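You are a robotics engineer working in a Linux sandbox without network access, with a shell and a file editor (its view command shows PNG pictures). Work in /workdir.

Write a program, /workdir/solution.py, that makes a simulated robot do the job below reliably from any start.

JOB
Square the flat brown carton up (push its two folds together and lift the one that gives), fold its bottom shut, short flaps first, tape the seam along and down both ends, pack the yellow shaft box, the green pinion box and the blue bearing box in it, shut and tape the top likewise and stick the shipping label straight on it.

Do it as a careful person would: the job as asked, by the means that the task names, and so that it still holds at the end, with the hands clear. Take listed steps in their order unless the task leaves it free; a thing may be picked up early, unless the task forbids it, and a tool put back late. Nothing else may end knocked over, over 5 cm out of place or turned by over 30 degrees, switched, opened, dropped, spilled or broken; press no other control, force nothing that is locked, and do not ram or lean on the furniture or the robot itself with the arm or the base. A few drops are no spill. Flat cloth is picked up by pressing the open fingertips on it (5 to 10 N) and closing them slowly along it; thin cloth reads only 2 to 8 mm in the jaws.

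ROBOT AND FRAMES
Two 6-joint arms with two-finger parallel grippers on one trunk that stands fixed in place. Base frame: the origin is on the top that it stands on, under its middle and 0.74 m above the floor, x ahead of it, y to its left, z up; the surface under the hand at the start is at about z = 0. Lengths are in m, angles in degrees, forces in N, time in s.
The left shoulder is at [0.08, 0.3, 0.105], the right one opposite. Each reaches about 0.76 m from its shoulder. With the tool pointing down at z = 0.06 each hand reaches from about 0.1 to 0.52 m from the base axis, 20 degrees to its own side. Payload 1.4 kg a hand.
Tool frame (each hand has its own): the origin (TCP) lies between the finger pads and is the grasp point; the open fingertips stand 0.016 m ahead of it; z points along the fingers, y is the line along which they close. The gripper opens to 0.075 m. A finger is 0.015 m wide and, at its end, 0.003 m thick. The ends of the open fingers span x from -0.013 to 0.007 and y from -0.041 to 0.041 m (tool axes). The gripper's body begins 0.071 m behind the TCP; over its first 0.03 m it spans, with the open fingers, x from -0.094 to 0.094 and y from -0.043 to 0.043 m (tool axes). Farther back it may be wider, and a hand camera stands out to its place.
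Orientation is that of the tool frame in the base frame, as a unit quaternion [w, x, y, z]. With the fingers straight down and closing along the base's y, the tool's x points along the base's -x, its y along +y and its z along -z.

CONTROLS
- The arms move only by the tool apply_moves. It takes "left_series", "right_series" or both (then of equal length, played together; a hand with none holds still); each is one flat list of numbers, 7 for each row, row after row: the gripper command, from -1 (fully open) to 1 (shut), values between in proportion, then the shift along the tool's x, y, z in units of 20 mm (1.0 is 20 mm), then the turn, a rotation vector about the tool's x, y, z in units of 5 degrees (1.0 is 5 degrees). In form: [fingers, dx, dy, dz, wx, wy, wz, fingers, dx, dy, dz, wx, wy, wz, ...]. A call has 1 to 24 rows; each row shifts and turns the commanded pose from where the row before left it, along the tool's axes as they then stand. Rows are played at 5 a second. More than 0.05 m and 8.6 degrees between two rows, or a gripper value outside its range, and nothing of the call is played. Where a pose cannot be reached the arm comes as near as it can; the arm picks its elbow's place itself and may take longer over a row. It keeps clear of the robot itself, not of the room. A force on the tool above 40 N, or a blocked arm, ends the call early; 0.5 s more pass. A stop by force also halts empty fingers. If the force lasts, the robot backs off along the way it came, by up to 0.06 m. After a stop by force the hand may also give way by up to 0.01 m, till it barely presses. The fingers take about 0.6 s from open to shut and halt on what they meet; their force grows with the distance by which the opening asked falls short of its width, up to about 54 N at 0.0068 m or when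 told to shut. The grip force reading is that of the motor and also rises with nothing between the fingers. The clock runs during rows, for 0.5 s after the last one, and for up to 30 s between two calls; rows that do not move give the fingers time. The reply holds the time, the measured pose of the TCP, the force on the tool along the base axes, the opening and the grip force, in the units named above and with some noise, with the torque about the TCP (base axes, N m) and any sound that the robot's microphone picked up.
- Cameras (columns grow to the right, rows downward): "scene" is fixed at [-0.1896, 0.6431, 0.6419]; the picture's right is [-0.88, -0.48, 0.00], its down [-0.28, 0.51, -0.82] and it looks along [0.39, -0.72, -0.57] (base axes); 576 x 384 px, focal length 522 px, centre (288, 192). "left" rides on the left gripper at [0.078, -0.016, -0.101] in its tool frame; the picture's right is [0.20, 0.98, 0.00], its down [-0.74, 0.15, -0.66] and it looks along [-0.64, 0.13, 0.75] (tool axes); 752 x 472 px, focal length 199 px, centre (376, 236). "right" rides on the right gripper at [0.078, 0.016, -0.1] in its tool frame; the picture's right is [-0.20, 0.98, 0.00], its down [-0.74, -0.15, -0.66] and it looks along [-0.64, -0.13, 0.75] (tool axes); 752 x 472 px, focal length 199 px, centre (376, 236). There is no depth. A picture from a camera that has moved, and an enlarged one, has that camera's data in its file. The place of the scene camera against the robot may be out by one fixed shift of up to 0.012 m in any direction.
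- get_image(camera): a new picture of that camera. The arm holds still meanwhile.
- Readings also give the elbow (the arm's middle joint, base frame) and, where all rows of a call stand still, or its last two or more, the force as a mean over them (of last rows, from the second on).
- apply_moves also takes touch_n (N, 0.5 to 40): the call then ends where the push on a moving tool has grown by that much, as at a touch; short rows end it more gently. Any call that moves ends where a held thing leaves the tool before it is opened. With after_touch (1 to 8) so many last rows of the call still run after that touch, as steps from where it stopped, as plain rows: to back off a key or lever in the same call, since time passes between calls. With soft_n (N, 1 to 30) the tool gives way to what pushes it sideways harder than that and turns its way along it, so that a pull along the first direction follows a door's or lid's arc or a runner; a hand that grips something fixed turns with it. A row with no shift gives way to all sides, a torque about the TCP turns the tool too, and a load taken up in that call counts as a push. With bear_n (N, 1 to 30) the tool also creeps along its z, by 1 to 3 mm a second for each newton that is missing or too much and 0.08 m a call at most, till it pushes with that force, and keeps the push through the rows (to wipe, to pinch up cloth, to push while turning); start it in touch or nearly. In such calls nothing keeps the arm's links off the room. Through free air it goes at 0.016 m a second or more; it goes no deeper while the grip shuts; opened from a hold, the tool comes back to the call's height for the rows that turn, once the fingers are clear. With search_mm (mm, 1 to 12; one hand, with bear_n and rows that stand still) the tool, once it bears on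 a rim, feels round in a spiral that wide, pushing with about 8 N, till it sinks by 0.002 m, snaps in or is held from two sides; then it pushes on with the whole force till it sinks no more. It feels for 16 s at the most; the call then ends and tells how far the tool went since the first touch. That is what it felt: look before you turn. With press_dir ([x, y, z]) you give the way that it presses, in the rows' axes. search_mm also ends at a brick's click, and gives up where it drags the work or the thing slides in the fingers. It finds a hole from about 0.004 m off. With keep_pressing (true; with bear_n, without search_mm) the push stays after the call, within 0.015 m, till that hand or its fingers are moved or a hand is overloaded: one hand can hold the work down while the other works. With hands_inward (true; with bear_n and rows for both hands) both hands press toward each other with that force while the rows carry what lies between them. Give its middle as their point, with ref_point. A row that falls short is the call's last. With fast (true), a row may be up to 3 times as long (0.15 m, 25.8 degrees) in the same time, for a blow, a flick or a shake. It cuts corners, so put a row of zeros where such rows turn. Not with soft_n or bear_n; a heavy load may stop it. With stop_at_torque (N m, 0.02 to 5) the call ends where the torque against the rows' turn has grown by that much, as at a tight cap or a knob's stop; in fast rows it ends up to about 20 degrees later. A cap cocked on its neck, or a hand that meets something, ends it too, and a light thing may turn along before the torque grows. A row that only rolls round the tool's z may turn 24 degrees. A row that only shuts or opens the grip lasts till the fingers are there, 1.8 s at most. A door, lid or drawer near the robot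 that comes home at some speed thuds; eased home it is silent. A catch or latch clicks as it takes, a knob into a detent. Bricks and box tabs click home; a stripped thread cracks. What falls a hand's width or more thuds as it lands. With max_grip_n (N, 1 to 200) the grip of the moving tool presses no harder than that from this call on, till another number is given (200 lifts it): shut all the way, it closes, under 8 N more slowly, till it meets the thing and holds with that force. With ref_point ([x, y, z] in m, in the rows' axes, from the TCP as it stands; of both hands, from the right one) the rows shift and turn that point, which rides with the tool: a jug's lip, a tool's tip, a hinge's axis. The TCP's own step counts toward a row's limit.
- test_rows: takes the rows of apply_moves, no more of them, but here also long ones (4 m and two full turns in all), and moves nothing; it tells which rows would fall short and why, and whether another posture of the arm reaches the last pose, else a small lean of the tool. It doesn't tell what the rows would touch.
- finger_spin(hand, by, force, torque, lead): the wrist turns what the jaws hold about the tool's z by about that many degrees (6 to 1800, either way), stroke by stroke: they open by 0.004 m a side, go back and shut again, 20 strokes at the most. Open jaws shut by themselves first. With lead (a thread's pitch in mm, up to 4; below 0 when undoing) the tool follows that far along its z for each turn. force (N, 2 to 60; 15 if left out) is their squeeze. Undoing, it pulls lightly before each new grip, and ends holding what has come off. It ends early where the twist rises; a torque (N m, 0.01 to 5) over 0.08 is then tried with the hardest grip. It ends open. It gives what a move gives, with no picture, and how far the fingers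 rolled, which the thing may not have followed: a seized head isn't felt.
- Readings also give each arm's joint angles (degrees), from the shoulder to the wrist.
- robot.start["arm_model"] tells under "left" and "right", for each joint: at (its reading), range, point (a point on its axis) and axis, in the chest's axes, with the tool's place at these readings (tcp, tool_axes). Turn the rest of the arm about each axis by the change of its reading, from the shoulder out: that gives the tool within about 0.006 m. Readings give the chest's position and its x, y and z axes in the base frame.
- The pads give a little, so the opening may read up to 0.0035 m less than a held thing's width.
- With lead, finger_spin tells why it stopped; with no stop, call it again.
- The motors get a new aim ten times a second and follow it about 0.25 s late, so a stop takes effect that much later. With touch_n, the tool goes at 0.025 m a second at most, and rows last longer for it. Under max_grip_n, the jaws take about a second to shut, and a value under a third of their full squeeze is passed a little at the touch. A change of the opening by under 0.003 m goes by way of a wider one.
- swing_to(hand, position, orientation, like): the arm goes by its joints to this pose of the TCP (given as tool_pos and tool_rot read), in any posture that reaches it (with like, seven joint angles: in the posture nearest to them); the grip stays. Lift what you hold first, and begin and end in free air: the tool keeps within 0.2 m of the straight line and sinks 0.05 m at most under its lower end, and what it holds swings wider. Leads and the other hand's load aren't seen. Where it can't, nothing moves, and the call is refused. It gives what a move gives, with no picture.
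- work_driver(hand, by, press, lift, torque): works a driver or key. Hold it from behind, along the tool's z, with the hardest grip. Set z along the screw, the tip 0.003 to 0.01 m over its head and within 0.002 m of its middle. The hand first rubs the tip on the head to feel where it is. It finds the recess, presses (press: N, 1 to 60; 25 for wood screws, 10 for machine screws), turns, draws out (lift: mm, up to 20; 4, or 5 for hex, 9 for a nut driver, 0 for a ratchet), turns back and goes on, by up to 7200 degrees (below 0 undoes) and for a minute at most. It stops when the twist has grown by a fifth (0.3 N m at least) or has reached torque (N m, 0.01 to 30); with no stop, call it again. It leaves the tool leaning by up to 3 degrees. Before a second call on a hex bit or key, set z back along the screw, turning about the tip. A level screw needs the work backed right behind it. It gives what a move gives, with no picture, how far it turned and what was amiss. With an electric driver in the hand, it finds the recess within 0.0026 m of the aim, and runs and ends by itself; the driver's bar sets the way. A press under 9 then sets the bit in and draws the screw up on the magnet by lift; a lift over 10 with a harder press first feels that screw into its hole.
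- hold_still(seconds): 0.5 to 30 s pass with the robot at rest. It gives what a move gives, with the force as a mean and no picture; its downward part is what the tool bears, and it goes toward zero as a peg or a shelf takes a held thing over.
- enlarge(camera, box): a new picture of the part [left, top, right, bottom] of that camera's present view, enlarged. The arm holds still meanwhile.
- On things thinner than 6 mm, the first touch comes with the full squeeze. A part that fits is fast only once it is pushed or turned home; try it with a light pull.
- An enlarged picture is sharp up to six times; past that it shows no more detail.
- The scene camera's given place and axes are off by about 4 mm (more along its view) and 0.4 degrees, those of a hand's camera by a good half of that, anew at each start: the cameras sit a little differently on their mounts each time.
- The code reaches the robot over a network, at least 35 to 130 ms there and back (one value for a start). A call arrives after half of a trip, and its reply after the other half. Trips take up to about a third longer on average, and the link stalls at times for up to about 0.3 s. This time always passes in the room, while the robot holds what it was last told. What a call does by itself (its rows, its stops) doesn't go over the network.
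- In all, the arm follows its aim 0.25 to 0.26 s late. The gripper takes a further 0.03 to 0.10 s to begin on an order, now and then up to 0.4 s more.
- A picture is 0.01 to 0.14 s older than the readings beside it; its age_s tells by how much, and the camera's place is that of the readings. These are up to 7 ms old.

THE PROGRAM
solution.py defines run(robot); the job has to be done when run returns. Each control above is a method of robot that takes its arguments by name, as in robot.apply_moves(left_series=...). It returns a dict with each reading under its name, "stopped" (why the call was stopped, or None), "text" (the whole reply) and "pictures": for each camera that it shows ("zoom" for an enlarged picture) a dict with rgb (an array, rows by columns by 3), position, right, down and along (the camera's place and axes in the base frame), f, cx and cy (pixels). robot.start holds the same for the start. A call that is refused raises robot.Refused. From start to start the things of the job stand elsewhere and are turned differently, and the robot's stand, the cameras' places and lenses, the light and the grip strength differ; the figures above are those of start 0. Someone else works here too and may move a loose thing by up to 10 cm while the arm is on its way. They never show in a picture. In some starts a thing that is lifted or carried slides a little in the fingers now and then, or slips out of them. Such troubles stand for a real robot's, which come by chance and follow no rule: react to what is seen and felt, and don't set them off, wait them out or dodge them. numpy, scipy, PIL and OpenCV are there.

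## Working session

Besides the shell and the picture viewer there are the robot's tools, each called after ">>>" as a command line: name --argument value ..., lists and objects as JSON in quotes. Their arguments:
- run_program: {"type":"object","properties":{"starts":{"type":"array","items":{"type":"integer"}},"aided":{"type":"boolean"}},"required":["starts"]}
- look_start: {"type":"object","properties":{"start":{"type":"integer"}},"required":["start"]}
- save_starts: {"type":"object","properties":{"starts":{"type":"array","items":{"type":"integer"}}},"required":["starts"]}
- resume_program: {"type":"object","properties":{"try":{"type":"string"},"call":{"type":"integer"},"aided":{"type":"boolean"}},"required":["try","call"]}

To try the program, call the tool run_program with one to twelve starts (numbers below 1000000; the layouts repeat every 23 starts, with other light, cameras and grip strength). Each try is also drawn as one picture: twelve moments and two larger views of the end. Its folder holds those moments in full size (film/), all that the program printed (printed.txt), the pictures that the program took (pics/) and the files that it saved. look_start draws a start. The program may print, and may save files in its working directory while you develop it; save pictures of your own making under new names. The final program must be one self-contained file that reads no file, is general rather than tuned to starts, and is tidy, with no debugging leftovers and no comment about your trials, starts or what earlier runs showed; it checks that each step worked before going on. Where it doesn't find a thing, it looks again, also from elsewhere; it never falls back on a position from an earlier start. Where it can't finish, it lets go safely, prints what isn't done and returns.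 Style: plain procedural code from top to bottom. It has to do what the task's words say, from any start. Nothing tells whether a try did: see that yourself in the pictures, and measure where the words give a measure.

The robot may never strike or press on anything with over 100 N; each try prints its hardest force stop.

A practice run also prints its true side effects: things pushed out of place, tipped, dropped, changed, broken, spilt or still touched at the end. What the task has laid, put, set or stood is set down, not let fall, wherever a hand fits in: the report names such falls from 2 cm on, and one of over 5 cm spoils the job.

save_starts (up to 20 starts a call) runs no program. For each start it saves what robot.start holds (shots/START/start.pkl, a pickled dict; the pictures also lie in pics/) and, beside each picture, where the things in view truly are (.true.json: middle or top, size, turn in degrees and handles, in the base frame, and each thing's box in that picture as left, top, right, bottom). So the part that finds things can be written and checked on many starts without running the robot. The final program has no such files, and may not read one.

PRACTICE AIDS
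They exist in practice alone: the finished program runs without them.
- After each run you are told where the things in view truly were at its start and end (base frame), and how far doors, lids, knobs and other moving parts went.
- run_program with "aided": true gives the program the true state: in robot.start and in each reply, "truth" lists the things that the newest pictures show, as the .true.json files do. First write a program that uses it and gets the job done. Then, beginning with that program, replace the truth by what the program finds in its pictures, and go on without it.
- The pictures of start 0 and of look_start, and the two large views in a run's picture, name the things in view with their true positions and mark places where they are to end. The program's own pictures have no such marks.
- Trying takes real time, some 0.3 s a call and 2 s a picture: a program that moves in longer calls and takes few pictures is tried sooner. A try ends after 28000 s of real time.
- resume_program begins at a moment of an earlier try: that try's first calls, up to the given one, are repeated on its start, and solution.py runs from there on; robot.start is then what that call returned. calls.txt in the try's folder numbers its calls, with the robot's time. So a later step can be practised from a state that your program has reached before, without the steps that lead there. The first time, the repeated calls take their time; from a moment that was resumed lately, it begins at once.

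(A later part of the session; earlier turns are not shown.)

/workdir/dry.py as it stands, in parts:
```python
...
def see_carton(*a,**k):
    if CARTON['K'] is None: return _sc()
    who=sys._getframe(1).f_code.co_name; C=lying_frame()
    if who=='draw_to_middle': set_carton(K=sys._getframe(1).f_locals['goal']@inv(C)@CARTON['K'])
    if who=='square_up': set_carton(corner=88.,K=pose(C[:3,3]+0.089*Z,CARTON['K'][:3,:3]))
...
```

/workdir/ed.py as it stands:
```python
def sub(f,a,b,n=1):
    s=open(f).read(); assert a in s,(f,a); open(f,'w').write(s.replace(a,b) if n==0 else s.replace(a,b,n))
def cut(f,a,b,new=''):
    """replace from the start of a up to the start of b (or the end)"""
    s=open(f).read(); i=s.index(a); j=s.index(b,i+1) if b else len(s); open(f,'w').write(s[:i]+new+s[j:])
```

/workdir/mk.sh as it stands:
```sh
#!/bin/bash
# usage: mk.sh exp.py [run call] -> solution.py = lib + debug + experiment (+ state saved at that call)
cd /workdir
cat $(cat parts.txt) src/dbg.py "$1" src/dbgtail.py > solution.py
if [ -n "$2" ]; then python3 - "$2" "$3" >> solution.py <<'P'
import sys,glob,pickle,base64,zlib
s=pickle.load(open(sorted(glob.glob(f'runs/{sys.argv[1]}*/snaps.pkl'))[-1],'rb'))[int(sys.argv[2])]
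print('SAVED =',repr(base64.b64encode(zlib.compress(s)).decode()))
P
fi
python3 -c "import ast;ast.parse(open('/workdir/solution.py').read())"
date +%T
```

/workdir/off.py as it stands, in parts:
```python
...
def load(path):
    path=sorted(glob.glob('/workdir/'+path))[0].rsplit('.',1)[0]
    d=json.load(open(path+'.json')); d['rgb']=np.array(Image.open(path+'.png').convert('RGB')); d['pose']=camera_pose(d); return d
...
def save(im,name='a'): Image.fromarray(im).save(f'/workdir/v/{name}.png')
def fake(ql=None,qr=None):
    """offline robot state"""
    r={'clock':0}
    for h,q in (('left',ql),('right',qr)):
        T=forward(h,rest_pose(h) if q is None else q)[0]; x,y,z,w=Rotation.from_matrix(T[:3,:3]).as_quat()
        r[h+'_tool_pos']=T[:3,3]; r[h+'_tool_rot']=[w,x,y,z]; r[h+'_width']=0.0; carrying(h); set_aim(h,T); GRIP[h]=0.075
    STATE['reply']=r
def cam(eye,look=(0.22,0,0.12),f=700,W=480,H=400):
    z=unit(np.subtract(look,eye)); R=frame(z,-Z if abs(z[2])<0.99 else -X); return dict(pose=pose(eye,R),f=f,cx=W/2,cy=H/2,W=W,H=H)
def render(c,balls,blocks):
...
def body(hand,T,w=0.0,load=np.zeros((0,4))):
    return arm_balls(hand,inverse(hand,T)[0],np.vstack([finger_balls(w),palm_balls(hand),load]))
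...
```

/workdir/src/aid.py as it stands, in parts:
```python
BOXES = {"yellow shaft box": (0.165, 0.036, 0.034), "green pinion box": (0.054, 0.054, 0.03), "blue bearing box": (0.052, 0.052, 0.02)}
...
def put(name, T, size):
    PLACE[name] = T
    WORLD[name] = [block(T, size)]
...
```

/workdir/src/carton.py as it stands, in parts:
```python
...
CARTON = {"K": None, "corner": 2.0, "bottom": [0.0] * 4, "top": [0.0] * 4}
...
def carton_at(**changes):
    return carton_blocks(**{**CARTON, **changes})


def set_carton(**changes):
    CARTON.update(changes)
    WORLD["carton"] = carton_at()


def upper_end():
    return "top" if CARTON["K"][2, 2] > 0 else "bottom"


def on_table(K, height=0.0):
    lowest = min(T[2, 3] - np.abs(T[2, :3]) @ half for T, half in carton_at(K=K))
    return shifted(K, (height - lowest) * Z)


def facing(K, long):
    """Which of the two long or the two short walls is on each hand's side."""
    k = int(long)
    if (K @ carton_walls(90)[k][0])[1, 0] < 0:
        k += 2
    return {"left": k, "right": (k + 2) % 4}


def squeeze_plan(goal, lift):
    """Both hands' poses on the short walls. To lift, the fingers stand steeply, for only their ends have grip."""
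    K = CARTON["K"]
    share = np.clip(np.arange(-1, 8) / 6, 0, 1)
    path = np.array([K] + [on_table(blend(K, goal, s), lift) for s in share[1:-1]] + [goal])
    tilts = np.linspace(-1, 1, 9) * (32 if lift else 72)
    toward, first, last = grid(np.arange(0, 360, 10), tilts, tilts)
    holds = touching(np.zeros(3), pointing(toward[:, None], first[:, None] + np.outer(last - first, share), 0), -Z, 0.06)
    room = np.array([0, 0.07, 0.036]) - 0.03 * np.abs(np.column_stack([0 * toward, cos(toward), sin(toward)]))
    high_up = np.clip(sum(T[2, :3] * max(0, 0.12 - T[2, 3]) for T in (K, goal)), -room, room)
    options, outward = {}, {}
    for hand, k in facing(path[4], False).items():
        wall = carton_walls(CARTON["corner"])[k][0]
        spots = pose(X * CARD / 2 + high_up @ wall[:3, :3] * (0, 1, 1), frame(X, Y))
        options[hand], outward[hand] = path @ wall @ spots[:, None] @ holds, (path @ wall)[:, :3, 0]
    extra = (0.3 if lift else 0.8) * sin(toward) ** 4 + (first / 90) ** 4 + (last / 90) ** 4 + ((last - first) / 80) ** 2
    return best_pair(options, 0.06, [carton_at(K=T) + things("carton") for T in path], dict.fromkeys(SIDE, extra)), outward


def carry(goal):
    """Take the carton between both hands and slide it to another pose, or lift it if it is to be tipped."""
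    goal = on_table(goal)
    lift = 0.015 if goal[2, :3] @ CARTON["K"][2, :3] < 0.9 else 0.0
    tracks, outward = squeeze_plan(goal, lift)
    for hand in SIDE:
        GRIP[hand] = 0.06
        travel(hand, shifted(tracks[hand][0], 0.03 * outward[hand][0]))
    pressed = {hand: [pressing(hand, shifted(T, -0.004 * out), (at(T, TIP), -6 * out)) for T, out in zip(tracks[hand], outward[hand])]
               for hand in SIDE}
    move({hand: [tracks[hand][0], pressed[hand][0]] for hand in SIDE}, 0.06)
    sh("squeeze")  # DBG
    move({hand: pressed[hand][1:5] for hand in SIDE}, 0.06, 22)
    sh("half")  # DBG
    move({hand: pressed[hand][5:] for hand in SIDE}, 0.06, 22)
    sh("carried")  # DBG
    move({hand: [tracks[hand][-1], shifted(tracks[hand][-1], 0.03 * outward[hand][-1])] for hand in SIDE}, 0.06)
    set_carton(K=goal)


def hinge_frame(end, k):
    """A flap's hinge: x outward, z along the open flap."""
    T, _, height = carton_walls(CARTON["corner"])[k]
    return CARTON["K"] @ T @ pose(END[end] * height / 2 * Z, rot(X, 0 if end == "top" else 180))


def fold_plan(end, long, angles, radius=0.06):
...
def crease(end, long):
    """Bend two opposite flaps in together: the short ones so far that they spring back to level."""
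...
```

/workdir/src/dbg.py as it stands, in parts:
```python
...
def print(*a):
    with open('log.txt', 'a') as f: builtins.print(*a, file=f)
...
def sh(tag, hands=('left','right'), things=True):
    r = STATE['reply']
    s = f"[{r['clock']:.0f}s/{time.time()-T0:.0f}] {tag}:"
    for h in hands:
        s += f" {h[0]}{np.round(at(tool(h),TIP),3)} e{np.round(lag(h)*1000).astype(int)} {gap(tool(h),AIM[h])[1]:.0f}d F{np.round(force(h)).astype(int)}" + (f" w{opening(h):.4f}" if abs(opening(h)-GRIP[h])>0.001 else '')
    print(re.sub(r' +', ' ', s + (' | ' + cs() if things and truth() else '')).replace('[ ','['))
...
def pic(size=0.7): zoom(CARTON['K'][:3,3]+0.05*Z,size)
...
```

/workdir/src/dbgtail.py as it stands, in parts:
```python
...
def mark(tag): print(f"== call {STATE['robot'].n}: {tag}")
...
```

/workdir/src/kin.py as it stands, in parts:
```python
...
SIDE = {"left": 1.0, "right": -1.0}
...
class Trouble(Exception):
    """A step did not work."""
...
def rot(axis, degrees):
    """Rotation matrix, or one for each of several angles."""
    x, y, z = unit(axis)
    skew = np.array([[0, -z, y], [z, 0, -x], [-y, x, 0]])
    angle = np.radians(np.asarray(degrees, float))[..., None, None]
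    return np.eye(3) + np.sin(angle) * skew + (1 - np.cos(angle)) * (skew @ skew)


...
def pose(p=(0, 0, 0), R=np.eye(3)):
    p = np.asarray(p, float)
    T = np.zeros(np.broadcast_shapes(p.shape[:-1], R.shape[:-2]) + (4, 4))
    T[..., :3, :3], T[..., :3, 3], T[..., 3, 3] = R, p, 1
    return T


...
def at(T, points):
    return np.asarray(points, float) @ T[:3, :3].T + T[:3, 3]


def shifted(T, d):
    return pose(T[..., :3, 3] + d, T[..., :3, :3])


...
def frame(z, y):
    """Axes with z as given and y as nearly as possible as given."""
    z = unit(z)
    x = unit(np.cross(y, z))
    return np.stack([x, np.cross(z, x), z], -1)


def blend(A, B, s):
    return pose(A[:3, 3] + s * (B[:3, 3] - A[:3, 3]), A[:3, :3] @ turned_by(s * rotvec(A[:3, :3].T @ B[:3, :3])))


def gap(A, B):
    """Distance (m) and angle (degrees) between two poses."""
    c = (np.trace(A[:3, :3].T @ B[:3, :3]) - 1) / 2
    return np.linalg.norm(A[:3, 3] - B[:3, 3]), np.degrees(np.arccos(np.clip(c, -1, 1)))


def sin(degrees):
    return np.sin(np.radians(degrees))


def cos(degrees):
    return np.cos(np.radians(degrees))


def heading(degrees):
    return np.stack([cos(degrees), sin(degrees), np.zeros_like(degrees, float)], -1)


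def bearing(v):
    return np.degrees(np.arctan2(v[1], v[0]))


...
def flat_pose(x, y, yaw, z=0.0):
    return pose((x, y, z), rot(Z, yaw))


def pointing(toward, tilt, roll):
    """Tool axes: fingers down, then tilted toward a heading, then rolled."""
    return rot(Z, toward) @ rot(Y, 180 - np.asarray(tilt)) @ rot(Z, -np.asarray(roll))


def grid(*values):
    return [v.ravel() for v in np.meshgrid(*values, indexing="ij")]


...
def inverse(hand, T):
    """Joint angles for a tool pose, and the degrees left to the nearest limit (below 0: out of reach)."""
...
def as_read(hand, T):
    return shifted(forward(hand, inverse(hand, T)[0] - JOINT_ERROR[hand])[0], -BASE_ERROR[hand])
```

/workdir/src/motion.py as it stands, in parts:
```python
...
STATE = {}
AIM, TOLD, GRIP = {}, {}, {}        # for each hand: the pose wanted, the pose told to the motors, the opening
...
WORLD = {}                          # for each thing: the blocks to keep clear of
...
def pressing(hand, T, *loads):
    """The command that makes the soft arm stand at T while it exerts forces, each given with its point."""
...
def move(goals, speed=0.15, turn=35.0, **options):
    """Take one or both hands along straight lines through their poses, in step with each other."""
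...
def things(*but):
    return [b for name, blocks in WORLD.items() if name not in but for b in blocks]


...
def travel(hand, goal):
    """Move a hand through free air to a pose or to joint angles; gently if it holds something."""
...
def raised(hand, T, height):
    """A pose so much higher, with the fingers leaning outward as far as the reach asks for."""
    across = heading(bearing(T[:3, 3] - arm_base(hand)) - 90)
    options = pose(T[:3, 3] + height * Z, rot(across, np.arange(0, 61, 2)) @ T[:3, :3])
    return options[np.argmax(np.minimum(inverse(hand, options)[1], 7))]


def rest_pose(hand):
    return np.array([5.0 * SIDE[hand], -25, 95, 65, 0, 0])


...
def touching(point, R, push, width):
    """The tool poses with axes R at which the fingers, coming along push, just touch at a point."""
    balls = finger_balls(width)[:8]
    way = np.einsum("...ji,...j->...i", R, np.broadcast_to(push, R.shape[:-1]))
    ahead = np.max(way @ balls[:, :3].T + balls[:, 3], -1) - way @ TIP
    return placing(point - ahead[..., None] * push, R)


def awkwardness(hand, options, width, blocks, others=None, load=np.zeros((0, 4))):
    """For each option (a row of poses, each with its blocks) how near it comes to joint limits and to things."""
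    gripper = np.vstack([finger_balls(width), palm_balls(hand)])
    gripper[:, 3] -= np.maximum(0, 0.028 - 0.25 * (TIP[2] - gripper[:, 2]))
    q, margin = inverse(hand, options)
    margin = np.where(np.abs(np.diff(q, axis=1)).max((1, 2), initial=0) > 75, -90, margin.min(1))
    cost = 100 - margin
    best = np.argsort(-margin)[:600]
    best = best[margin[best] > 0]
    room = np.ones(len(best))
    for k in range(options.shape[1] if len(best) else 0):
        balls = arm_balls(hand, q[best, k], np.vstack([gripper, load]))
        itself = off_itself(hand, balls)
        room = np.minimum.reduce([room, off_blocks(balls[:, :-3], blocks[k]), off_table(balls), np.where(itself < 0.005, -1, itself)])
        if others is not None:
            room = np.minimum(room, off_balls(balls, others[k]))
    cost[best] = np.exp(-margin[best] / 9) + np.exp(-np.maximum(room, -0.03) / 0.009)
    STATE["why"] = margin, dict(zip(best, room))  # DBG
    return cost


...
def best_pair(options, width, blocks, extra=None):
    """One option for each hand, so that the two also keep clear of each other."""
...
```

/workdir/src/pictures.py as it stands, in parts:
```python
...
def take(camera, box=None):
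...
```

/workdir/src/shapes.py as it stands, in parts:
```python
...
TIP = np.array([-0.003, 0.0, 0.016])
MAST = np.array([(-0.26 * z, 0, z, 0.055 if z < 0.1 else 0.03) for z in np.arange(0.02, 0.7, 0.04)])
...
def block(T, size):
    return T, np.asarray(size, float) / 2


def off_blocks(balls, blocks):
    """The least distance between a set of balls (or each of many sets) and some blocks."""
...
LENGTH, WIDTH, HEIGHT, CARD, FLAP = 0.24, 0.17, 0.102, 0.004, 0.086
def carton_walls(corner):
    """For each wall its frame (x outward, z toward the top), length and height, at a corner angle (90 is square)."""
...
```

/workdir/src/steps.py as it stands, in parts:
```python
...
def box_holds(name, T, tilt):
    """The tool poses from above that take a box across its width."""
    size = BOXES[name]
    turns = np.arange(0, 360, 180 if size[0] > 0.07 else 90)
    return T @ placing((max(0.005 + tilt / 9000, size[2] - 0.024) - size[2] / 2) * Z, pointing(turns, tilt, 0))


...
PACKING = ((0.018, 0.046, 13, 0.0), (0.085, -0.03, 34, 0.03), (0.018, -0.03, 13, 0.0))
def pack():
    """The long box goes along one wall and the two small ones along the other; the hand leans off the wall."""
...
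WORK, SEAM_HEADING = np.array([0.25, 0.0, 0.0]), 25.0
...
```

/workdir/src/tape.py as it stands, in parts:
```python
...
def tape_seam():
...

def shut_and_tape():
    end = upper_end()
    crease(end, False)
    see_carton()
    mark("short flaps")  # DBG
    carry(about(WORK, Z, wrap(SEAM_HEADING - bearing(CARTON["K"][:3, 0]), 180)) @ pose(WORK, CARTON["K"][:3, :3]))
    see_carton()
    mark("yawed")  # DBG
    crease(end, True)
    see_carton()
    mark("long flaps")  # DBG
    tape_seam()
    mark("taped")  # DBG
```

```bash
cd /workdir && cat >> off.py <<'E'
def restore(run,n):
    S=pickle.load(open(sorted(glob.glob(f'/workdir/runs/{run}*/snaps.pkl'))[-1],'rb')); v=pickle.loads(S[n]); fake()
    for k,x in v.items():
        if k!='n' and k in globals(): globals()[k].update(x)
    r=STATE['reply']
    for h in SIDE:
        T=as_read(h,AIM[h]); x,y,z,w=Rotation.from_matrix(T[:3,:3]).as_quat(); r[h+'_tool_pos']=T[:3,3]; r[h+'_tool_rot']=[w,x,y,z]; r[h+'_width']=GRIP[h]
def recs(run,t0,t1,hand=None):
    for h,c,A,T,F,M,why in pickle.load(open(sorted(glob.glob(f'/workdir/runs/{run}*/rec.pkl'))[-1],'rb')):
        if t0<=c<=t1 and hand in (None,h): print(h[0],round(c),A[:3,3].round(3),inverse(h,A)[0].round().astype(int),round(inverse(h,A)[1]),(inverse(h,T)[0]-inverse(h,A)[0]).round().astype(int),np.round(F).astype(int),(why or '')[:30])
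E
grep TEXT runs/049_start5/log.txt | head -5 | cut -c1-330; cat > /tmp/a.py <<'E'
exec(open('/workdir/off.py').read())
restore('049',187); recs('049',320,344)
tr_,o=squeeze_plan(on_table(pose(WORK,rot(Z,90))),0.015)
for h in SIDE: print(inverse(h,tr_[h])[0].round().astype(int)[[0,3,5,8]].tolist())
T=shifted(tr_['right'][0],0.03*o['right'][0])
B=[body('left',tr_['left'][0],0.06),body('right',T,0.06),MAST]
save(np.hstack([render(cam(e,(0.18,-0.2,0.1)),B,things()) for e in ((0.9,-0.3,0.3),(0.2,-1,0.3))]))
E
python3 /tmp/a.py
```

```text
   TEXT 326 right hand out of reach, approached as far as the arm can: row 3 (row 3: the arm can't take that pose from this posture; short by 0.006 m and 0.0 degrees)
   TEXT 340 the right forearm leant on something, up to 9 N
   TEXT 341 right hand out of reach, approached as far as the arm can: row 1 (row 1: the arm would meet the robot's body; short by 0.005 m and 2.0 degrees) / the right forearm leant on something, up to 7 N
   TEXT 342 right hand out of reach, approached as far as the arm can: row 1 (row 1: joint 5 at its end (1 is at the shoulder); short by 0.005 m and 0.0 degrees) / the right forearm leant on something, up to 9 N
   TEXT 343 right hand out of reach, approached as far as the arm can: row 1 (row 1: joint 5 at its end (1 is at the shoulder); short by 0.008 m and 0.0 degrees)
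l 321 [0.218 0.166 0.14 ] [ 13   9 145  85 -80 -19] 8 [-1 -3  1 -4 -1  6] [-2 -2  0] 
r 325 [ 0.213 -0.173  0.14 ] [-15   9 144  81  81  15] 7 [ 0  1 -1  0  0  0] [ 0 -2 -1] 
l 326 [0.22  0.133 0.142] [  1 -25 164   7 -83  74] 6 [0 0 0 0 0 0] [0 2 1] 
r 326 [ 0.215 -0.151  0.135] [ -7 -12 156  33  85 -43] 3 [0 0 0 0 0 0] [ 1 -1 -1] 
l 330 [0.226 0.132 0.202] [  2 -22 143  68 -78  75] 10 [ 2  2  0  2  0 -4] [-2  6 -3] 
r 330 [ 0.225 -0.135  0.202] [ -2 -22 143  61  77 -83] 10 [-1  0  0 -1  1  0] [ -2 -10  -1] 
l 333 [0.253 0.134 0.126] [  2   8 142  78 -73  82] 15 [ 2  1  0  1  1 -2] [ 0 13 -1] 
r 333 [ 0.253 -0.132  0.127] [ -1   9 139  74  73 -88] 15 [-1 -1  0  0  0  0] [  0 -12   1] 
l 335 [0.255 0.17  0.125] [ 13  14 140  89 -64  65] 4 [0 0 0 0 0 0] [ 1 -1 -1] 
r 335 [ 0.255 -0.169  0.126] [-11  15 136  87  65 -70] 2 [1 0 0 0 1 0] [1 1 0] 
l 337 [0.224 0.171 0.125] [ 17  -5 151  64 -77  18] 12 [ 0  1  0  0  0 -1] [-1 -2  1] 
r 340 [ 0.213 -0.167  0.122] [-12  12 143  80  84  35] 4 [ 0  0 -2  2  0  2] [0 3 4] 
r 341 [ 0.216 -0.167  0.126] [-12  12 142  81  84  37] 4 [0 0 0 0 0 0] [1 1 3] 
l 342 [0.225 0.162 0.124] [ 14 -11 155  52 -78  35] 11 [0 0 0 0 0 0] [2 1 2] 
r 342 [ 0.212 -0.161  0.123] [-10   8 145  71  86  23] 2 [0 0 0 0 0 0] [ 1 -2 -2] 
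l 343 [0.222 0.154 0.129] [ 11 -18 157  44 -79  47] 10 [0 0 0 0 0 0] [-2 -1  0] 
r 343 [ 0.213 -0.157  0.125] [ -9   1 147  59  86   8] 2 [0 0 0 0 0 0] [ 2 -1 -2] 
   pair 467 2807 cost 0.75 1.01 room 0.248
[[6, -27, 164, 19, -77, 73], [4, -21, 146, 54, -70, 80], [3, -3, 135, 72, -63, 86], [1, 24, 126, 80, -58, 90]]
[[-2, -16, 171, -30, 84, -76], [-3, -26, 154, 23, 75, -79], [-2, -14, 142, 48, 66, -84], [0, 10, 131, 60, 58, -89]]
```

View /workdir/v/a.png

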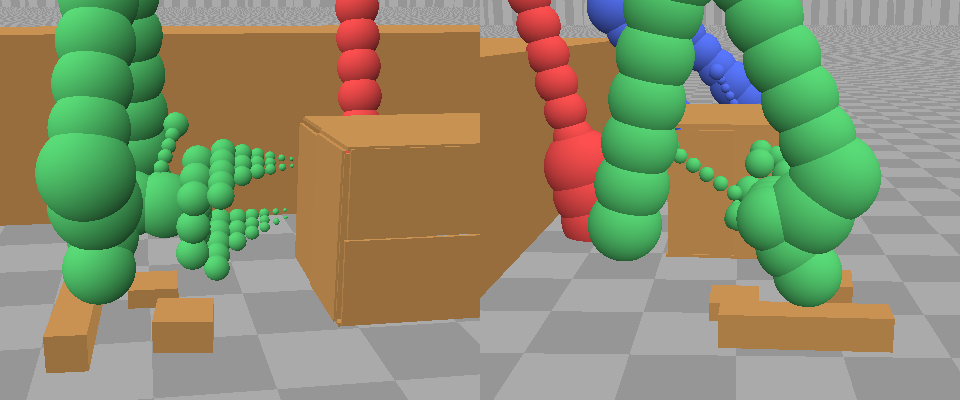

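```bash
cd /workdir && python3 - <<'E'
from ed import *
cut('src/carton.py','def squeeze_plan','def hinge_frame','''def squeeze_plan(goal, lift):
    """Both hands' poses before, on and after the short walls. To lift, the fingers stand steeply: only their ends have grip."""
    K = CARTON["K"]
    share = np.clip(np.arange(-2, 9) / 6, 0, 1)
    path = np.array([K, K] + [on_table(blend(K, goal, s), lift) for s in share[2:-2]] + [goal, goal])
    tilts = np.linspace(-1, 1, 9) * (32 if lift else 72)
    toward, first, last = grid(np.arange(0, 360, 10), tilts, tilts)
    apart = np.outer([0.025] + [0] * 9 + [0.025], Z)
    holds = touching(apart, pointing(toward[:, None], first[:, None] + np.outer(last - first, share), 0), -Z, 0.06)
    room = np.array([0, 0.07, 0.036]) - 0.03 * np.abs(np.column_stack([0 * toward, cos(toward), sin(toward)]))
    high_up = np.clip(sum(T[2, :3] * max(0, 0.12 - T[2, 3]) for T in (K, goal)), -room, room)
    options, outward = {}, {}
    for hand, k in facing(path[5], False).items():
        wall = carton_walls(CARTON["corner"])[k][0]
        spots = pose(X * CARD / 2 + high_up @ wall[:3, :3] * (0, 1, 1), frame(X, Y))
        options[hand], outward[hand] = path @ wall @ spots[:, None] @ holds, (path @ wall)[:, :3, 0]
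    extra = (0.3 if lift else 0.8) * sin(toward) ** 4 + (first / 90) ** 4 + (last / 90) ** 4 + ((last - first) / 80) ** 2
    return best_pair(options, 0.06, [carton_at(K=T) + things("carton") for T in path], dict.fromkeys(SIDE, extra)), outward


def carry(goal):
    """Take the carton between both hands and slide it to another pose, or lift it if it is to be tipped."""
    goal = on_table(goal)
    lift = 0.015 if goal[2, :3] @ CARTON["K"][2, :3] < 0.9 else 0.0
    tracks, outward = squeeze_plan(goal, lift)
    for hand in SIDE:
        GRIP[hand] = 0.06
        travel(hand, tracks[hand][0])
    pressed = {hand: [pressing(hand, shifted(T, -0.004 * out), (at(T, TIP), -6 * out)) for T, out in zip(tracks[hand], outward[hand])]
               for hand in SIDE}
    move({hand: [tracks[hand][1], pressed[hand][1]] for hand in SIDE}, 0.06)
    sh("squeeze")  # DBG
    move({hand: pressed[hand][2:6] for hand in SIDE}, 0.06, 22)
    sh("half")  # DBG
    move({hand: pressed[hand][6:-1] for hand in SIDE}, 0.06, 22)
    sh("carried")  # DBG
    move({hand: tracks[hand][-2:] for hand in SIDE}, 0.06)
    set_carton(K=goal)


''')
sub('src/motion.py','''    margin = np.where(np.abs(np.diff(q, axis=1))''','''    margin = np.minimum(margin, 82 - np.abs(q[..., 4]))
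    margin = np.where(np.abs(np.diff(q, axis=1))''')
E
cat > /tmp/a.py <<'E'
exec(open('/workdir/off.py').read())
fake(); STATE['taper']='left'; STATE['packer']='right'
WORLD['behind']=[block(pose((-0.3,0,0.13)),(0.42,2,0.27))]
for n,p in zip(BOXES,((.26,-.37),(.3,-.3),(.2,-.3))): put(n,flat_pose(*p,0,BOXES[n][2]/2),BOXES[n])
def tryc(a,b,top=[0]*4):
    CARTON.update(corner=90.,bottom=[90]*4,top=top); CARTON['K']=pose((a[2],0,0),rot(Z,a[0])@rot(X,a[1])); set_carton(K=on_table(CARTON['K']))
    goal=on_table(pose((b[2],0,0),rot(Z,b[0])@rot(X,b[1])))
    print(a,b,end='')
    try:
        t,o=squeeze_plan(goal,0.015*(a[1]!=b[1])); print('      ',inverse('right',t['right'])[0].round().astype(int)[[0,1,5,9,10]].tolist())
    except Trouble as e: pass
for a,b in [((25,180,.25),(90,180,.25)),((90,90,.26),(90,180,.25))]+[((90,180,.25),(90,s,x)) for s in (90,-90) for x in (.22,.26,.31)]+[((90,s,x),(90,0,x2)) for s in (90,-90) for x in (.22,.26,.31) for x2 in (.25,.28)]: tryc(a,b)
for a,b in [((90,0,.25),(25,0,.25))]: tryc(a,b,[77,0,77,0])
E
python3 /tmp/a.py
```

```text
(25, 180, 0.25) (90, 180, 0.25)   pair 1293 10 cost 1.18 0.53 room 0.169
       [[95, -19, 117, 68, -34, -66], [89, -18, 116, 64, -32, -59], [58, -37, 129, 52, 0, 0], [27, -18, 117, 63, 32, 58], [20, -19, 117, 68, 33, 65]]
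(90, 90, 0.26) (90, 180, 0.25)   pair 1771 1285 cost 0.87 0.87 room 0.248
       [[-11, -21, 163, -1, 75, -68], [-3, -22, 168, -22, 69, -86], [-2, -16, 132, 54, 67, -84], [-2, 10, 126, 78, 65, -86], [-8, 14, 124, 86, 61, -75]]
(90, 180, 0.25) (90, 90, 0.22)   pair 1771 1285 cost 28.94 28.94 room 0.248
(90, 180, 0.25) (90, 90, 0.26)   pair 1771 1285 cost 0.87 0.87 room 0.248
       [[-8, 14, 124, 86, 61, -75], [-2, 10, 126, 78, 65, -86], [-2, -16, 132, 54, 67, -84], [-3, -22, 168, -22, 69, -86], [-11, -21, 163, -1, 75, -68]]
(90, 180, 0.25) (90, 90, 0.31)   pair 1690 1366 cost 0.48 0.48 room 0.248
       [[-8, 10, 126, 79, 62, -73], [-2, 6, 128, 70, 65, -85], [-2, -14, 132, 42, 67, -85], [-2, -3, 163, -47, 68, -88], [-9, -5, 160, -35, 74, -79]]
(90, 180, 0.25) (90, -90, 0.22)   pair 1113 1924 cost 1.00 1.12 room 0.248
       [[-14, -14, 153, 48, 80, -32], [-4, -29, 165, 6, 77, -78], [-4, -24, 140, 70, 70, -78], [-3, 6, 139, 79, 64, -85], [-10, 9, 138, 86, 58, -75]]
(90, 180, 0.25) (90, -90, 0.26)   pair 1113 1924 cost 1.05 1.15 room 0.248
       [[-14, -14, 153, 48, 80, -32], [-4, -29, 165, 6, 77, -78], [-4, -19, 137, 67, 70, -80], [-2, 13, 130, 80, 64, -86], [-9, 16, 128, 87, 60, -77]]
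(90, 180, 0.25) (90, -90, 0.31)   pair 1042 2014 cost 28.82 28.82 room 0.248
(90, 90, 0.22) (90, 0, 0.25)   pair 2571 465 cost 2.94 2.94 room 0.248
       [[-11, 15, 140, 86, 65, -69], [-4, 10, 142, 77, 71, -81], [-4, -13, 149, 53, 74, -76], [-4, 0, 174, -32, 77, -78], [-14, 5, 160, 21, 80, -32]]
(90, 90, 0.22) (90, 0, 0.28)   pair 2572 466 cost 1.63 1.63 room 0.248
       [[-11, 15, 140, 86, 65, -69], [-4, 10, 142, 77, 71, -81], [-3, -13, 145, 52, 70, -80], [-3, -5, 172, -32, 68, -84], [-12, -5, 166, -4, 73, -62]]
(90, 90, 0.26) (90, 0, 0.25)   pair 2571 465 cost 2.94 2.94 room 0.248
       [[-9, 21, 130, 87, 67, -72], [-3, 17, 132, 78, 72, -83], [-4, -9, 145, 51, 74, -77], [-4, 0, 174, -32, 77, -78], [-14, 5, 160, 21, 80, -32]]
(90, 90, 0.26) (90, 0, 0.28)   pair 2572 466 cost 1.75 1.75 room 0.248
       [[-9, 21, 130, 87, 67, -72], [-3, 17, 132, 78, 72, -83], [-3, -9, 142, 50, 70, -81], [-3, -5, 172, -32, 68, -84], [-12, -5, 166, -4, 73, -62]]
(90, 90, 0.31) (90, 0, 0.25)   pair 2571 465 cost 101.98 101.98 room 0.248
(90, 90, 0.31) (90, 0, 0.28)   pair 2490 546 cost 2.86 2.86 room 0.248
       [[-8, 25, 119, 84, 69, -71], [-2, 21, 122, 73, 73, -83], [-3, -4, 142, 38, 75, -79], [-4, 13, 171, -56, 77, -82], [-11, 7, 161, -6, 82, -47]]
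(90, -90, 0.22) (90, 0, 0.25)   pair 467 2654 cost 1.15 2.01 room 0.248
       [[-15, -11, 156, 50, 79, -24], [-5, -31, 170, 5, 77, -76], [-3, -15, 142, 54, 66, -83], [-1, 24, 124, 74, 58, -89], [-6, 26, 122, 79, 54, -82]]
(90, -90, 0.22) (90, 0, 0.28)   pair 386 2654 cost 1.16 2.00 room 0.248
       [[-15, -11, 156, 50, 79, -24], [-5, -31, 170, 5, 77, -76], [-3, -11, 140, 52, 66, -84], [-1, 29, 115, 77, 58, -89], [-5, 30, 114, 82, 54, -83]]
(90, -90, 0.26) (90, 0, 0.25)   pair 395 2744 cost 0.63 1.21 room 0.248
       [[-13, -27, 165, 8, 76, -63], [-3, -31, 171, -16, 69, -85], [-2, -18, 142, 45, 62, -86], [-1, 18, 127, 66, 58, -89], [-6, 20, 125, 73, 54, -81]]
(90, -90, 0.26) (90, 0, 0.28)   pair 395 2744 cost 0.73 1.16 room 0.248
       [[-13, -27, 165, 8, 76, -63], [-3, -31, 171, -16, 69, -85], [-2, -15, 139, 44, 62, -86], [-1, 23, 119, 69, 58, -89], [-6, 25, 118, 75, 55, -81]]
(90, -90, 0.31) (90, 0, 0.25)   pair 323 2825 cost 0.49 0.68 room 0.248
       [[-10, -12, 165, -30, 75, -76], [-3, -10, 168, -46, 69, -87], [-2, -18, 142, 34, 63, -86], [-1, 11, 131, 59, 58, -89], [-7, 14, 129, 66, 55, -79]]
(90, -90, 0.31) (90, 0, 0.28)   pair 323 2825 cost 0.49 0.65 room 0.248
       [[-10, -12, 165, -30, 75, -76], [-3, -10, 168, -46, 69, -87], [-2, -14, 140, 32, 63, -87], [-1, 17, 124, 60, 58, -89], [-6, 19, 122, 67, 56, -80]]
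(90, 0, 0.25) (25, 0, 0.25)   pair 2816 1468 cost 0.85 0.71 room 0.168
       [[20, -19, 128, 57, 33, 65], [27, -18, 127, 52, 32, 58], [58, -39, 140, 42, 0, 0], [89, -18, 127, 53, -32, -59], [95, -19, 128, 57, -34, -66]]
```

```bash
cd /workdir && python3 - <<'E'
from ed import *
sub('src/carton.py','on and after the short walls.','on and after two walls.')
sub('src/carton.py','''    room = np.array([0, 0.07, 0.036]) - 0.03 * np.abs(np.column_stack([0 * toward, cos(toward), sin(toward)]))
    high_up = np.clip(sum(T[2, :3] * max(0, 0.12 - T[2, 3]) for T in (K, goal)), -room, room)
    options, outward = {}, {}
    for hand, k in facing(path[5], False).items():
        wall = carton_walls(CARTON["corner"])[k][0]
        spots = pose(X * CARD / 2 + high_up @ wall[:3, :3] * (0, 1, 1), frame(X, Y))
''','''    room = np.array([0, 0.07, 0.036]) - 0.03 * np.abs(np.column_stack([0 * toward, cos(toward), sin(toward)]))
    high_up = sum(T[2, :3] * max(0, 0.12 - T[2, 3]) for T in (K, goal))
    options, outward = {}, {}
    for hand, k in facing(path[5], abs(path[5, 1, 1]) > abs(path[5, 1, 0])).items():
        wall = carton_walls(CARTON["corner"])[k][0]
        spots = pose(X * CARD / 2 + np.clip(high_up @ wall[:3, :3], -room, room), frame(X, Y))
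''')
E
cat > /tmp/b.py <<'E'
exec(open('/workdir/off.py').read())
fake(); STATE['taper']='left'; STATE['packer']='right'
WORLD['behind']=[block(pose((-0.3,0,0.13)),(0.42,2,0.27))]
for n,p in zip(BOXES,((.26,-.37),(.3,-.3),(.2,-.3))): put(n,flat_pose(*p,0,BOXES[n][2]/2),BOXES[n])
def tryc(a,b,top=[0]*4):
    CARTON.update(corner=90.,bottom=[90]*4,top=top); CARTON['K']=pose((a[2],0,0),rot(Z,a[0])@rot(Y,a[1])); set_carton(K=on_table(CARTON['K']))
    goal=on_table(pose((b[2],0,0),rot(Z,b[0])@rot(Y,b[1])))
    path=[on_table(blend(CARTON['K'], goal, s), 0.02) for s in np.linspace(0, 1, 13)]
    print(a,b,'mast',round(min(off_blocks(MAST,carton_at(K=T)) for T in path),3),end='')
    try:
        t,o=squeeze_plan(goal,0.015*(a[1]!=b[1])); print('      ',inverse('right',t['right'])[0].round().astype(int)[[0,5,10]].tolist())
    except Trouble as e: pass
for a,b in [((25,180,.25),(y,s,x)) for s in (90,-90) for x in (.26,.3) for y in (0,15)]+[((0,s,x),(y,0,.25)) for s in (90,-90) for x in (.26,.3) for y in (0,25)]: tryc(a,b)
for yaw in (25,40):
    CARTON.update(top=[0]*4); set_carton(K=flat_pose(0.25,0,yaw,0.053)); floor=flat_pose(0.25,0,yaw,0.012); o=[]
    for name,(x,y,tilt,slide) in zip(BOXES,PACKING):
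        place = floor @ pose((x, y, BOXES[name][2] / 2), rot(X, 10*np.sign(y))); end=box_holds(name,place,tilt)[0]
        r=[]
        for T in [end]+[raised('right',shifted(end,-slide*floor[:3,0]),h) for h in (0.012,0.05,0.09,0.13,0.17,0.21)]:
            r.append(round(1000*float(off_blocks(body('right',T,BOXES[name][1]+0.01),[b for i,b in enumerate(WORLD['carton']) if i//4!=1]))))
        o.append((r,round(float(inverse('right',end)[1]))))
    print(yaw,o)
    try: fold_plan('top',False,np.arange(0.,136,15),0.072)
    except Trouble: pass
E
python3 /tmp/b.py
```

```text
(25, 180, 0.25) (0, 90, 0.26) mast 0.055   pair 578 1526 cost 1.27 100.06 room 0.184
(25, 180, 0.25) (15, 90, 0.26) mast 0.055   pair 243 1537 cost 6.01 0.93 room 0.185
       [[6, 21, 103, 83, 53, -57], [8, -8, 124, 43, 67, -63], [0, 14, 160, -84, 81, -90]]
(25, 180, 0.25) (0, 90, 0.3) mast 0.055   pair 496 1536 cost 0.73 0.84 room 0.185
       [[6, 21, 103, 83, 53, -57], [7, -12, 126, 37, 65, -72], [0, 12, 163, -85, 74, -90]]
(25, 180, 0.25) (15, 90, 0.3) mast 0.055   pair 570 1538 cost 8.23 0.66 room 0.182
(25, 180, 0.25) (0, -90, 0.26) mast 0.046   pair 2430 1942 cost 0.67 0.51 room 0.185
       [[3, 3, 128, 38, 70, -46], [7, 0, 120, 68, 67, -77], [0, 11, 130, 78, 66, -91]]
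(25, 180, 0.25) (15, -90, 0.26) mast 0.042   pair 2511 2105 cost 1.02 0.99 room 0.185
       [[2, -1, 141, 4, 77, -54], [8, -2, 117, 60, 63, -68], [4, 20, 109, 84, 53, -73]]
(25, 180, 0.25) (0, -90, 0.3) mast 0.052   pair 2430 1933 cost 0.85 0.61 room 0.185
       [[3, 15, 119, 56, 75, -27], [6, 6, 116, 70, 71, -72], [0, 19, 120, 81, 66, -90]]
(25, 180, 0.25) (15, -90, 0.3) mast 0.05   pair 2511 2185 cost 0.71 1.16 room 0.185
       [[2, 0, 150, -28, 80, -67], [7, 2, 117, 52, 69, -62], [2, 28, 104, 82, 61, -63]]
(0, 90, 0.26) (0, 0, 0.25) mast 0.076   pair 2654 386 cost 1.08 1.08 room 0.178
       [[0, 18, 130, 82, 74, -89], [7, -11, 140, 40, 66, -107], [3, -22, 171, -12, 56, -94]]
(0, 90, 0.26) (25, 0, 0.25) mast 0.055   pair 1918 476 cost 0.89 0.76 room 0.182
       [[0, 14, 127, 79, 66, -91], [7, 6, 126, 56, 67, -77], [3, 14, 136, 20, 70, -46]]
(0, 90, 0.3) (0, 0, 0.25) mast 0.076   pair 2654 386 cost 1.09 1.09 room 0.178
       [[0, 25, 120, 86, 74, -89], [6, -6, 136, 41, 66, -106], [3, -22, 171, -12, 56, -94]]
(0, 90, 0.3) (25, 0, 0.25) mast 0.055   pair 1918 476 cost 0.89 0.90 room 0.182
       [[0, 21, 117, 82, 66, -90], [7, 10, 121, 57, 67, -76], [3, 14, 136, 20, 70, -46]]
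(0, -90, 0.26) (0, 0, 0.25) mast 0.05   pair 476 2654 cost 0.75 0.84 room 0.178
       [[0, -18, 166, -17, 74, -89], [8, -22, 148, 31, 64, -109], [2, 18, 132, 68, 59, -93]]
(0, -90, 0.26) (25, 0, 0.25) mast 0.047   pair 2044 2887 cost 1.70 100.06 room 0.182
(0, -90, 0.3) (0, 0, 0.25) mast 0.073   pair 404 2744 cost 0.52 0.52 room 0.178
       [[0, -16, 165, -29, 66, -90], [9, -23, 147, 27, 59, -106], [2, 11, 136, 61, 59, -93]]
(0, -90, 0.3) (25, 0, 0.25) mast 0.055   pair 1954 2897 cost 0.76 0.63 room 0.184
       [[0, 0, 169, -69, 74, -90], [7, -12, 132, 39, 64, -73], [7, 30, 105, 80, 51, -61]]
25 [([3, 3, 3, 3, 8, 14, 51], 45), ([-4, 9, 9, 9, 14, 19, 48], 61), ([9, 9, 9, 12, 16, 21, 45], 35)]
   pair 505 342 cost 1.49 0.41 room 0.032
40 [([3, 3, 3, 3, 8, 14, 50], 44), ([-4, 9, 9, 9, 14, 19, 48], 66), ([9, 9, 9, 12, 16, 21, 48], 39)]
   pair 472 332 cost 0.87 0.16 room 0.036
```

```bash
cd /workdir && python3 - <<'E'
from ed import *
cut('src/tape.py','def shut_and_tape',None,'''def shut_and_tape():
    end = upper_end()
    crease(end, False)
    see_carton()
    mark("short flaps")  # DBG
    bring(level_pose(SEAM_HEADING))
    mark("yawed")  # DBG
    crease(end, True)
    see_carton()
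    mark("long flaps")  # DBG
    tape_seam()
    mark("taped")  # DBG
''')
sub('src/carton.py','def hinge_frame','''def level_pose(yaw):
    """The carton the same way up as it is, in the work place and with its length along a heading."""
    K = CARTON["K"]
    return pose(WORK, rot(Z, yaw + 180 * round((bearing(K[:3, 0]) - yaw) / 180)) @ rot(X, 0 if K[2, 2] > 0 else 180))


def bring(goal):
    """Carry the carton to a pose, until it is seen to stand there."""
    goal = on_table(goal)
    for _ in range(4):
        distance, angle = gap(CARTON["K"], goal)
        if distance < 0.015 and angle < 6:
            return
        carry(goal)
        see_carton()
        sh("brought", [])  # DBG
    raise Trouble("the carton did not go where it should")


def hinge_frame''')
E
cat > exp/e24.py <<'E'
def run(robot):
    WORLD['behind']=[block(pose((-0.3,0,0.13)),(0.42,2,0.27))]
    R0=level_pose(0)[:3,:3]
    bring(pose(WORK+0.05*X,rot(Y,90)@R0)); mark('lying')
    bring(pose(WORK,rot(Z,25)@rot(Y,180)@R0)); mark('upright')
    travel('left',rest_pose('left')); pack(); mark('packed'); take('right'); pic()
    shut_and_tape(); pic()
E
./mk.sh exp/e24.py 044 175; python3 dry.py 5 | grep -v "^\["
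```

```text
01:50:28
   pair 2529 1942 cost 1.26 0.58 room 0.182
== call 182: lying
   pair 2035 2896 cost 1.56 0.64 room 0.184
== call 188: upright
   pick yellow shaft box 0.52
   set yellow shaft box [0.247 0.049 0.029] {'centre': [0.191, 0.015, 0.017], 'yaw': -5.0, 'tilt': 0}
   pick green pinion box 0.65
   set green pinion box [0.34  0.009 0.027] {'centre': [0.181, -0.083, 0.015], 'yaw': -57.0, 'tilt': 0}
   pick blue bearing box 0.71
   set blue bearing box [ 0.279 -0.02   0.022] {'centre': [0.326, -0.017, 0.01], 'yaw': 109.0, 'tilt': 0}
== call 216: packed
   pair 461 382 cost 1.21 0.29 room 0.027
clipped left [0.404 0.079 0.184] [ -28.   26.   57.   95.  -30. -101.] -1.8
== call 223: short flaps
== call 223: yawed
   pair 302 222 cost 0.10 0.17 room 0.033
== call 228: long flaps
   settle left 0.012 1.4
   settle left 0.011 6.4
== call 238: gun ready
   option right 162 cost 1.19 margin 57 room 0.001
   option right 130 cost 0.49 margin 29 room 0.022
   settle left 0.020 8.4
   settle left 0.021 3.1
== call 276: taped
== call 277: end
5 clock 217 calls 99 cpu 8
```

>>> resume_program --try "044_start5" --call 175 --aided true

```text
start 5: the program ran to its end; ended at 543 s after 112 calls; force stops 4, the hardest at 47 N; side effects: none; picture: runs/050_start5/film.png
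truly, at the start (base frame, m): flat brown carton middle [0.316, 0.24, 0.002], turned 101.0 degrees; yellow shaft box middle [0.191, 0.015, 0.017], turned -5.0 degrees; flat brown carton inside top [0.359, 0.249, 0.089], turned 101.0 degrees; green pinion box middle [0.181, -0.083, 0.015], turned -57.0 degrees; blue bearing box middle [0.326, -0.017, 0.01], turned 109.0 degrees; shipping label middle [0.085, 0.606, 0.075], turned 89.0 degrees; flat brown carton front bottom flap middle [0.408, 0.258, 0.002], turned to 0.0 degrees (shut 90.0, open 0.0); flat brown carton left bottom flap middle [0.411, 0.223, 0.009], turned to 0.0 degrees (shut 90.0, open 0.0); flat brown carton left wall middle [0.322, 0.206, 0.009], turned to 2.0 degrees (shut 90.0, open 0.0); flat brown carton back bottom flap middle [0.374, 0.425, 0.012], turned to 0.0 degrees (shut 90.0, open 0.0); flat brown carton back wall middle [0.282, 0.407, 0.012], turned to 178.0 degrees (shut 90.0, open 0.0); flat brown carton front top flap middle [0.224, 0.222, 0.002], turned to 0.0 degrees (shut 90.0, open 0.0); flat brown carton left top flap middle [0.234, 0.188, 0.009], turned to 0.0 degrees (shut 90.0, open 0.0); flat brown carton back top flap middle [0.19, 0.388, 0.012], turned to 0.0 degrees (shut 90.0, open 0.0); red tape gun middle [0.264, 0.67, 0.029], turned -90.0 degrees
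truly, at the end (base frame, m): flat brown carton middle [0.395, -0.232, 0.052], turned 175.0 degrees; yellow shaft box middle [0.418, -0.099, 0.024], turned 175.0 degrees; green pinion box middle [0.48, -0.18, 0.022], turned 177.0 degrees; shipping label middle [0.085, 0.606, 0.075], turned 89.0 degrees; red tape gun middle [0.267, 0.654, 0.029], turned -93.0 degrees; flat brown carton front top flap middle [0.394, -0.24, 0.146], turned to -10.4 degrees (shut 90.0, open 0.0); label feeder middle [0.052, 0.607, 0.038], turned 89.0 degrees; flat brown carton right top flap middle [0.309, -0.137, 0.132], turned to 40.4 degrees (shut 90.0, open 0.0); flat brown carton right wall middle [0.281, -0.134, 0.052], turned to 89.5 degrees (shut 90.0, open 0.0); flat brown carton left top flap middle [0.528, -0.157, 0.142], turned to -6.0 degrees (shut 90.0, open 0.0); flat brown carton back top flap middle [0.41, -0.055, 0.146], turned to -5.4 degrees (shut 90.0, open 0.0); flat brown carton right bottom flap middle [0.324, -0.138, 0.006], turned to 89.8 degrees (shut 90.0, open 0.0); flat brown carton left wall middle [0.524, -0.156, 0.052], turned to 89.5 degrees (shut 90.0, open 0.0); flat brown carton back wall middle [0.41, -0.059, 0.052], turned to 90.5 degrees (shut 90.0, open 0.0); flat brown carton left bottom flap middle [0.481, -0.153, 0.005], turned to 89.8 degrees (shut 90.0, open 0.0); flat brown carton back bottom flap middle [0.406, -0.102, 0.002], turned to 90.1 degrees (shut 90.0, open 0.0)
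truly, parts that move: flat brown carton front bottom flap turns from 90 (shut) to 0 (open) degrees: 0 at the start, 0 to 90.2 on the way, 90.1 at the end; flat brown carton left bottom flap turns from 90 (shut) to 0 (open) degrees: 0 at the start, 0 to 90 on the way, 89.8 at the end; flat brown carton left wall turns from 90 (shut) to 0 (open) degrees: 2 at the start, 2 to 89.5 on the way, 89.5 at the end; flat brown carton back bottom flap turns from 90 (shut) to 0 (open) degrees: 0 at the start, 0 to 90.1 on the way, 90.1 at the end; flat brown carton back wall turns from 90 (shut) to 0 (open) degrees: 178 at the start, 90.5 to 178 on the way, 90.5 at the end; flat brown carton front top flap turns from 90 (shut) to 0 (open) degrees: 0 at the start, -10.4 to 2.8 on the way, -10.4 at the end; flat brown carton left top flap turns from 90 (shut) to 0 (open) degrees: 0 at the start, -8.1 to 80.5 on the way, -6 at the end; flat brown carton back top flap turns from 90 (shut) to 0 (open) degrees: 0 at the start, -20.2 to 2.6 on the way, -5.4 at the end
```

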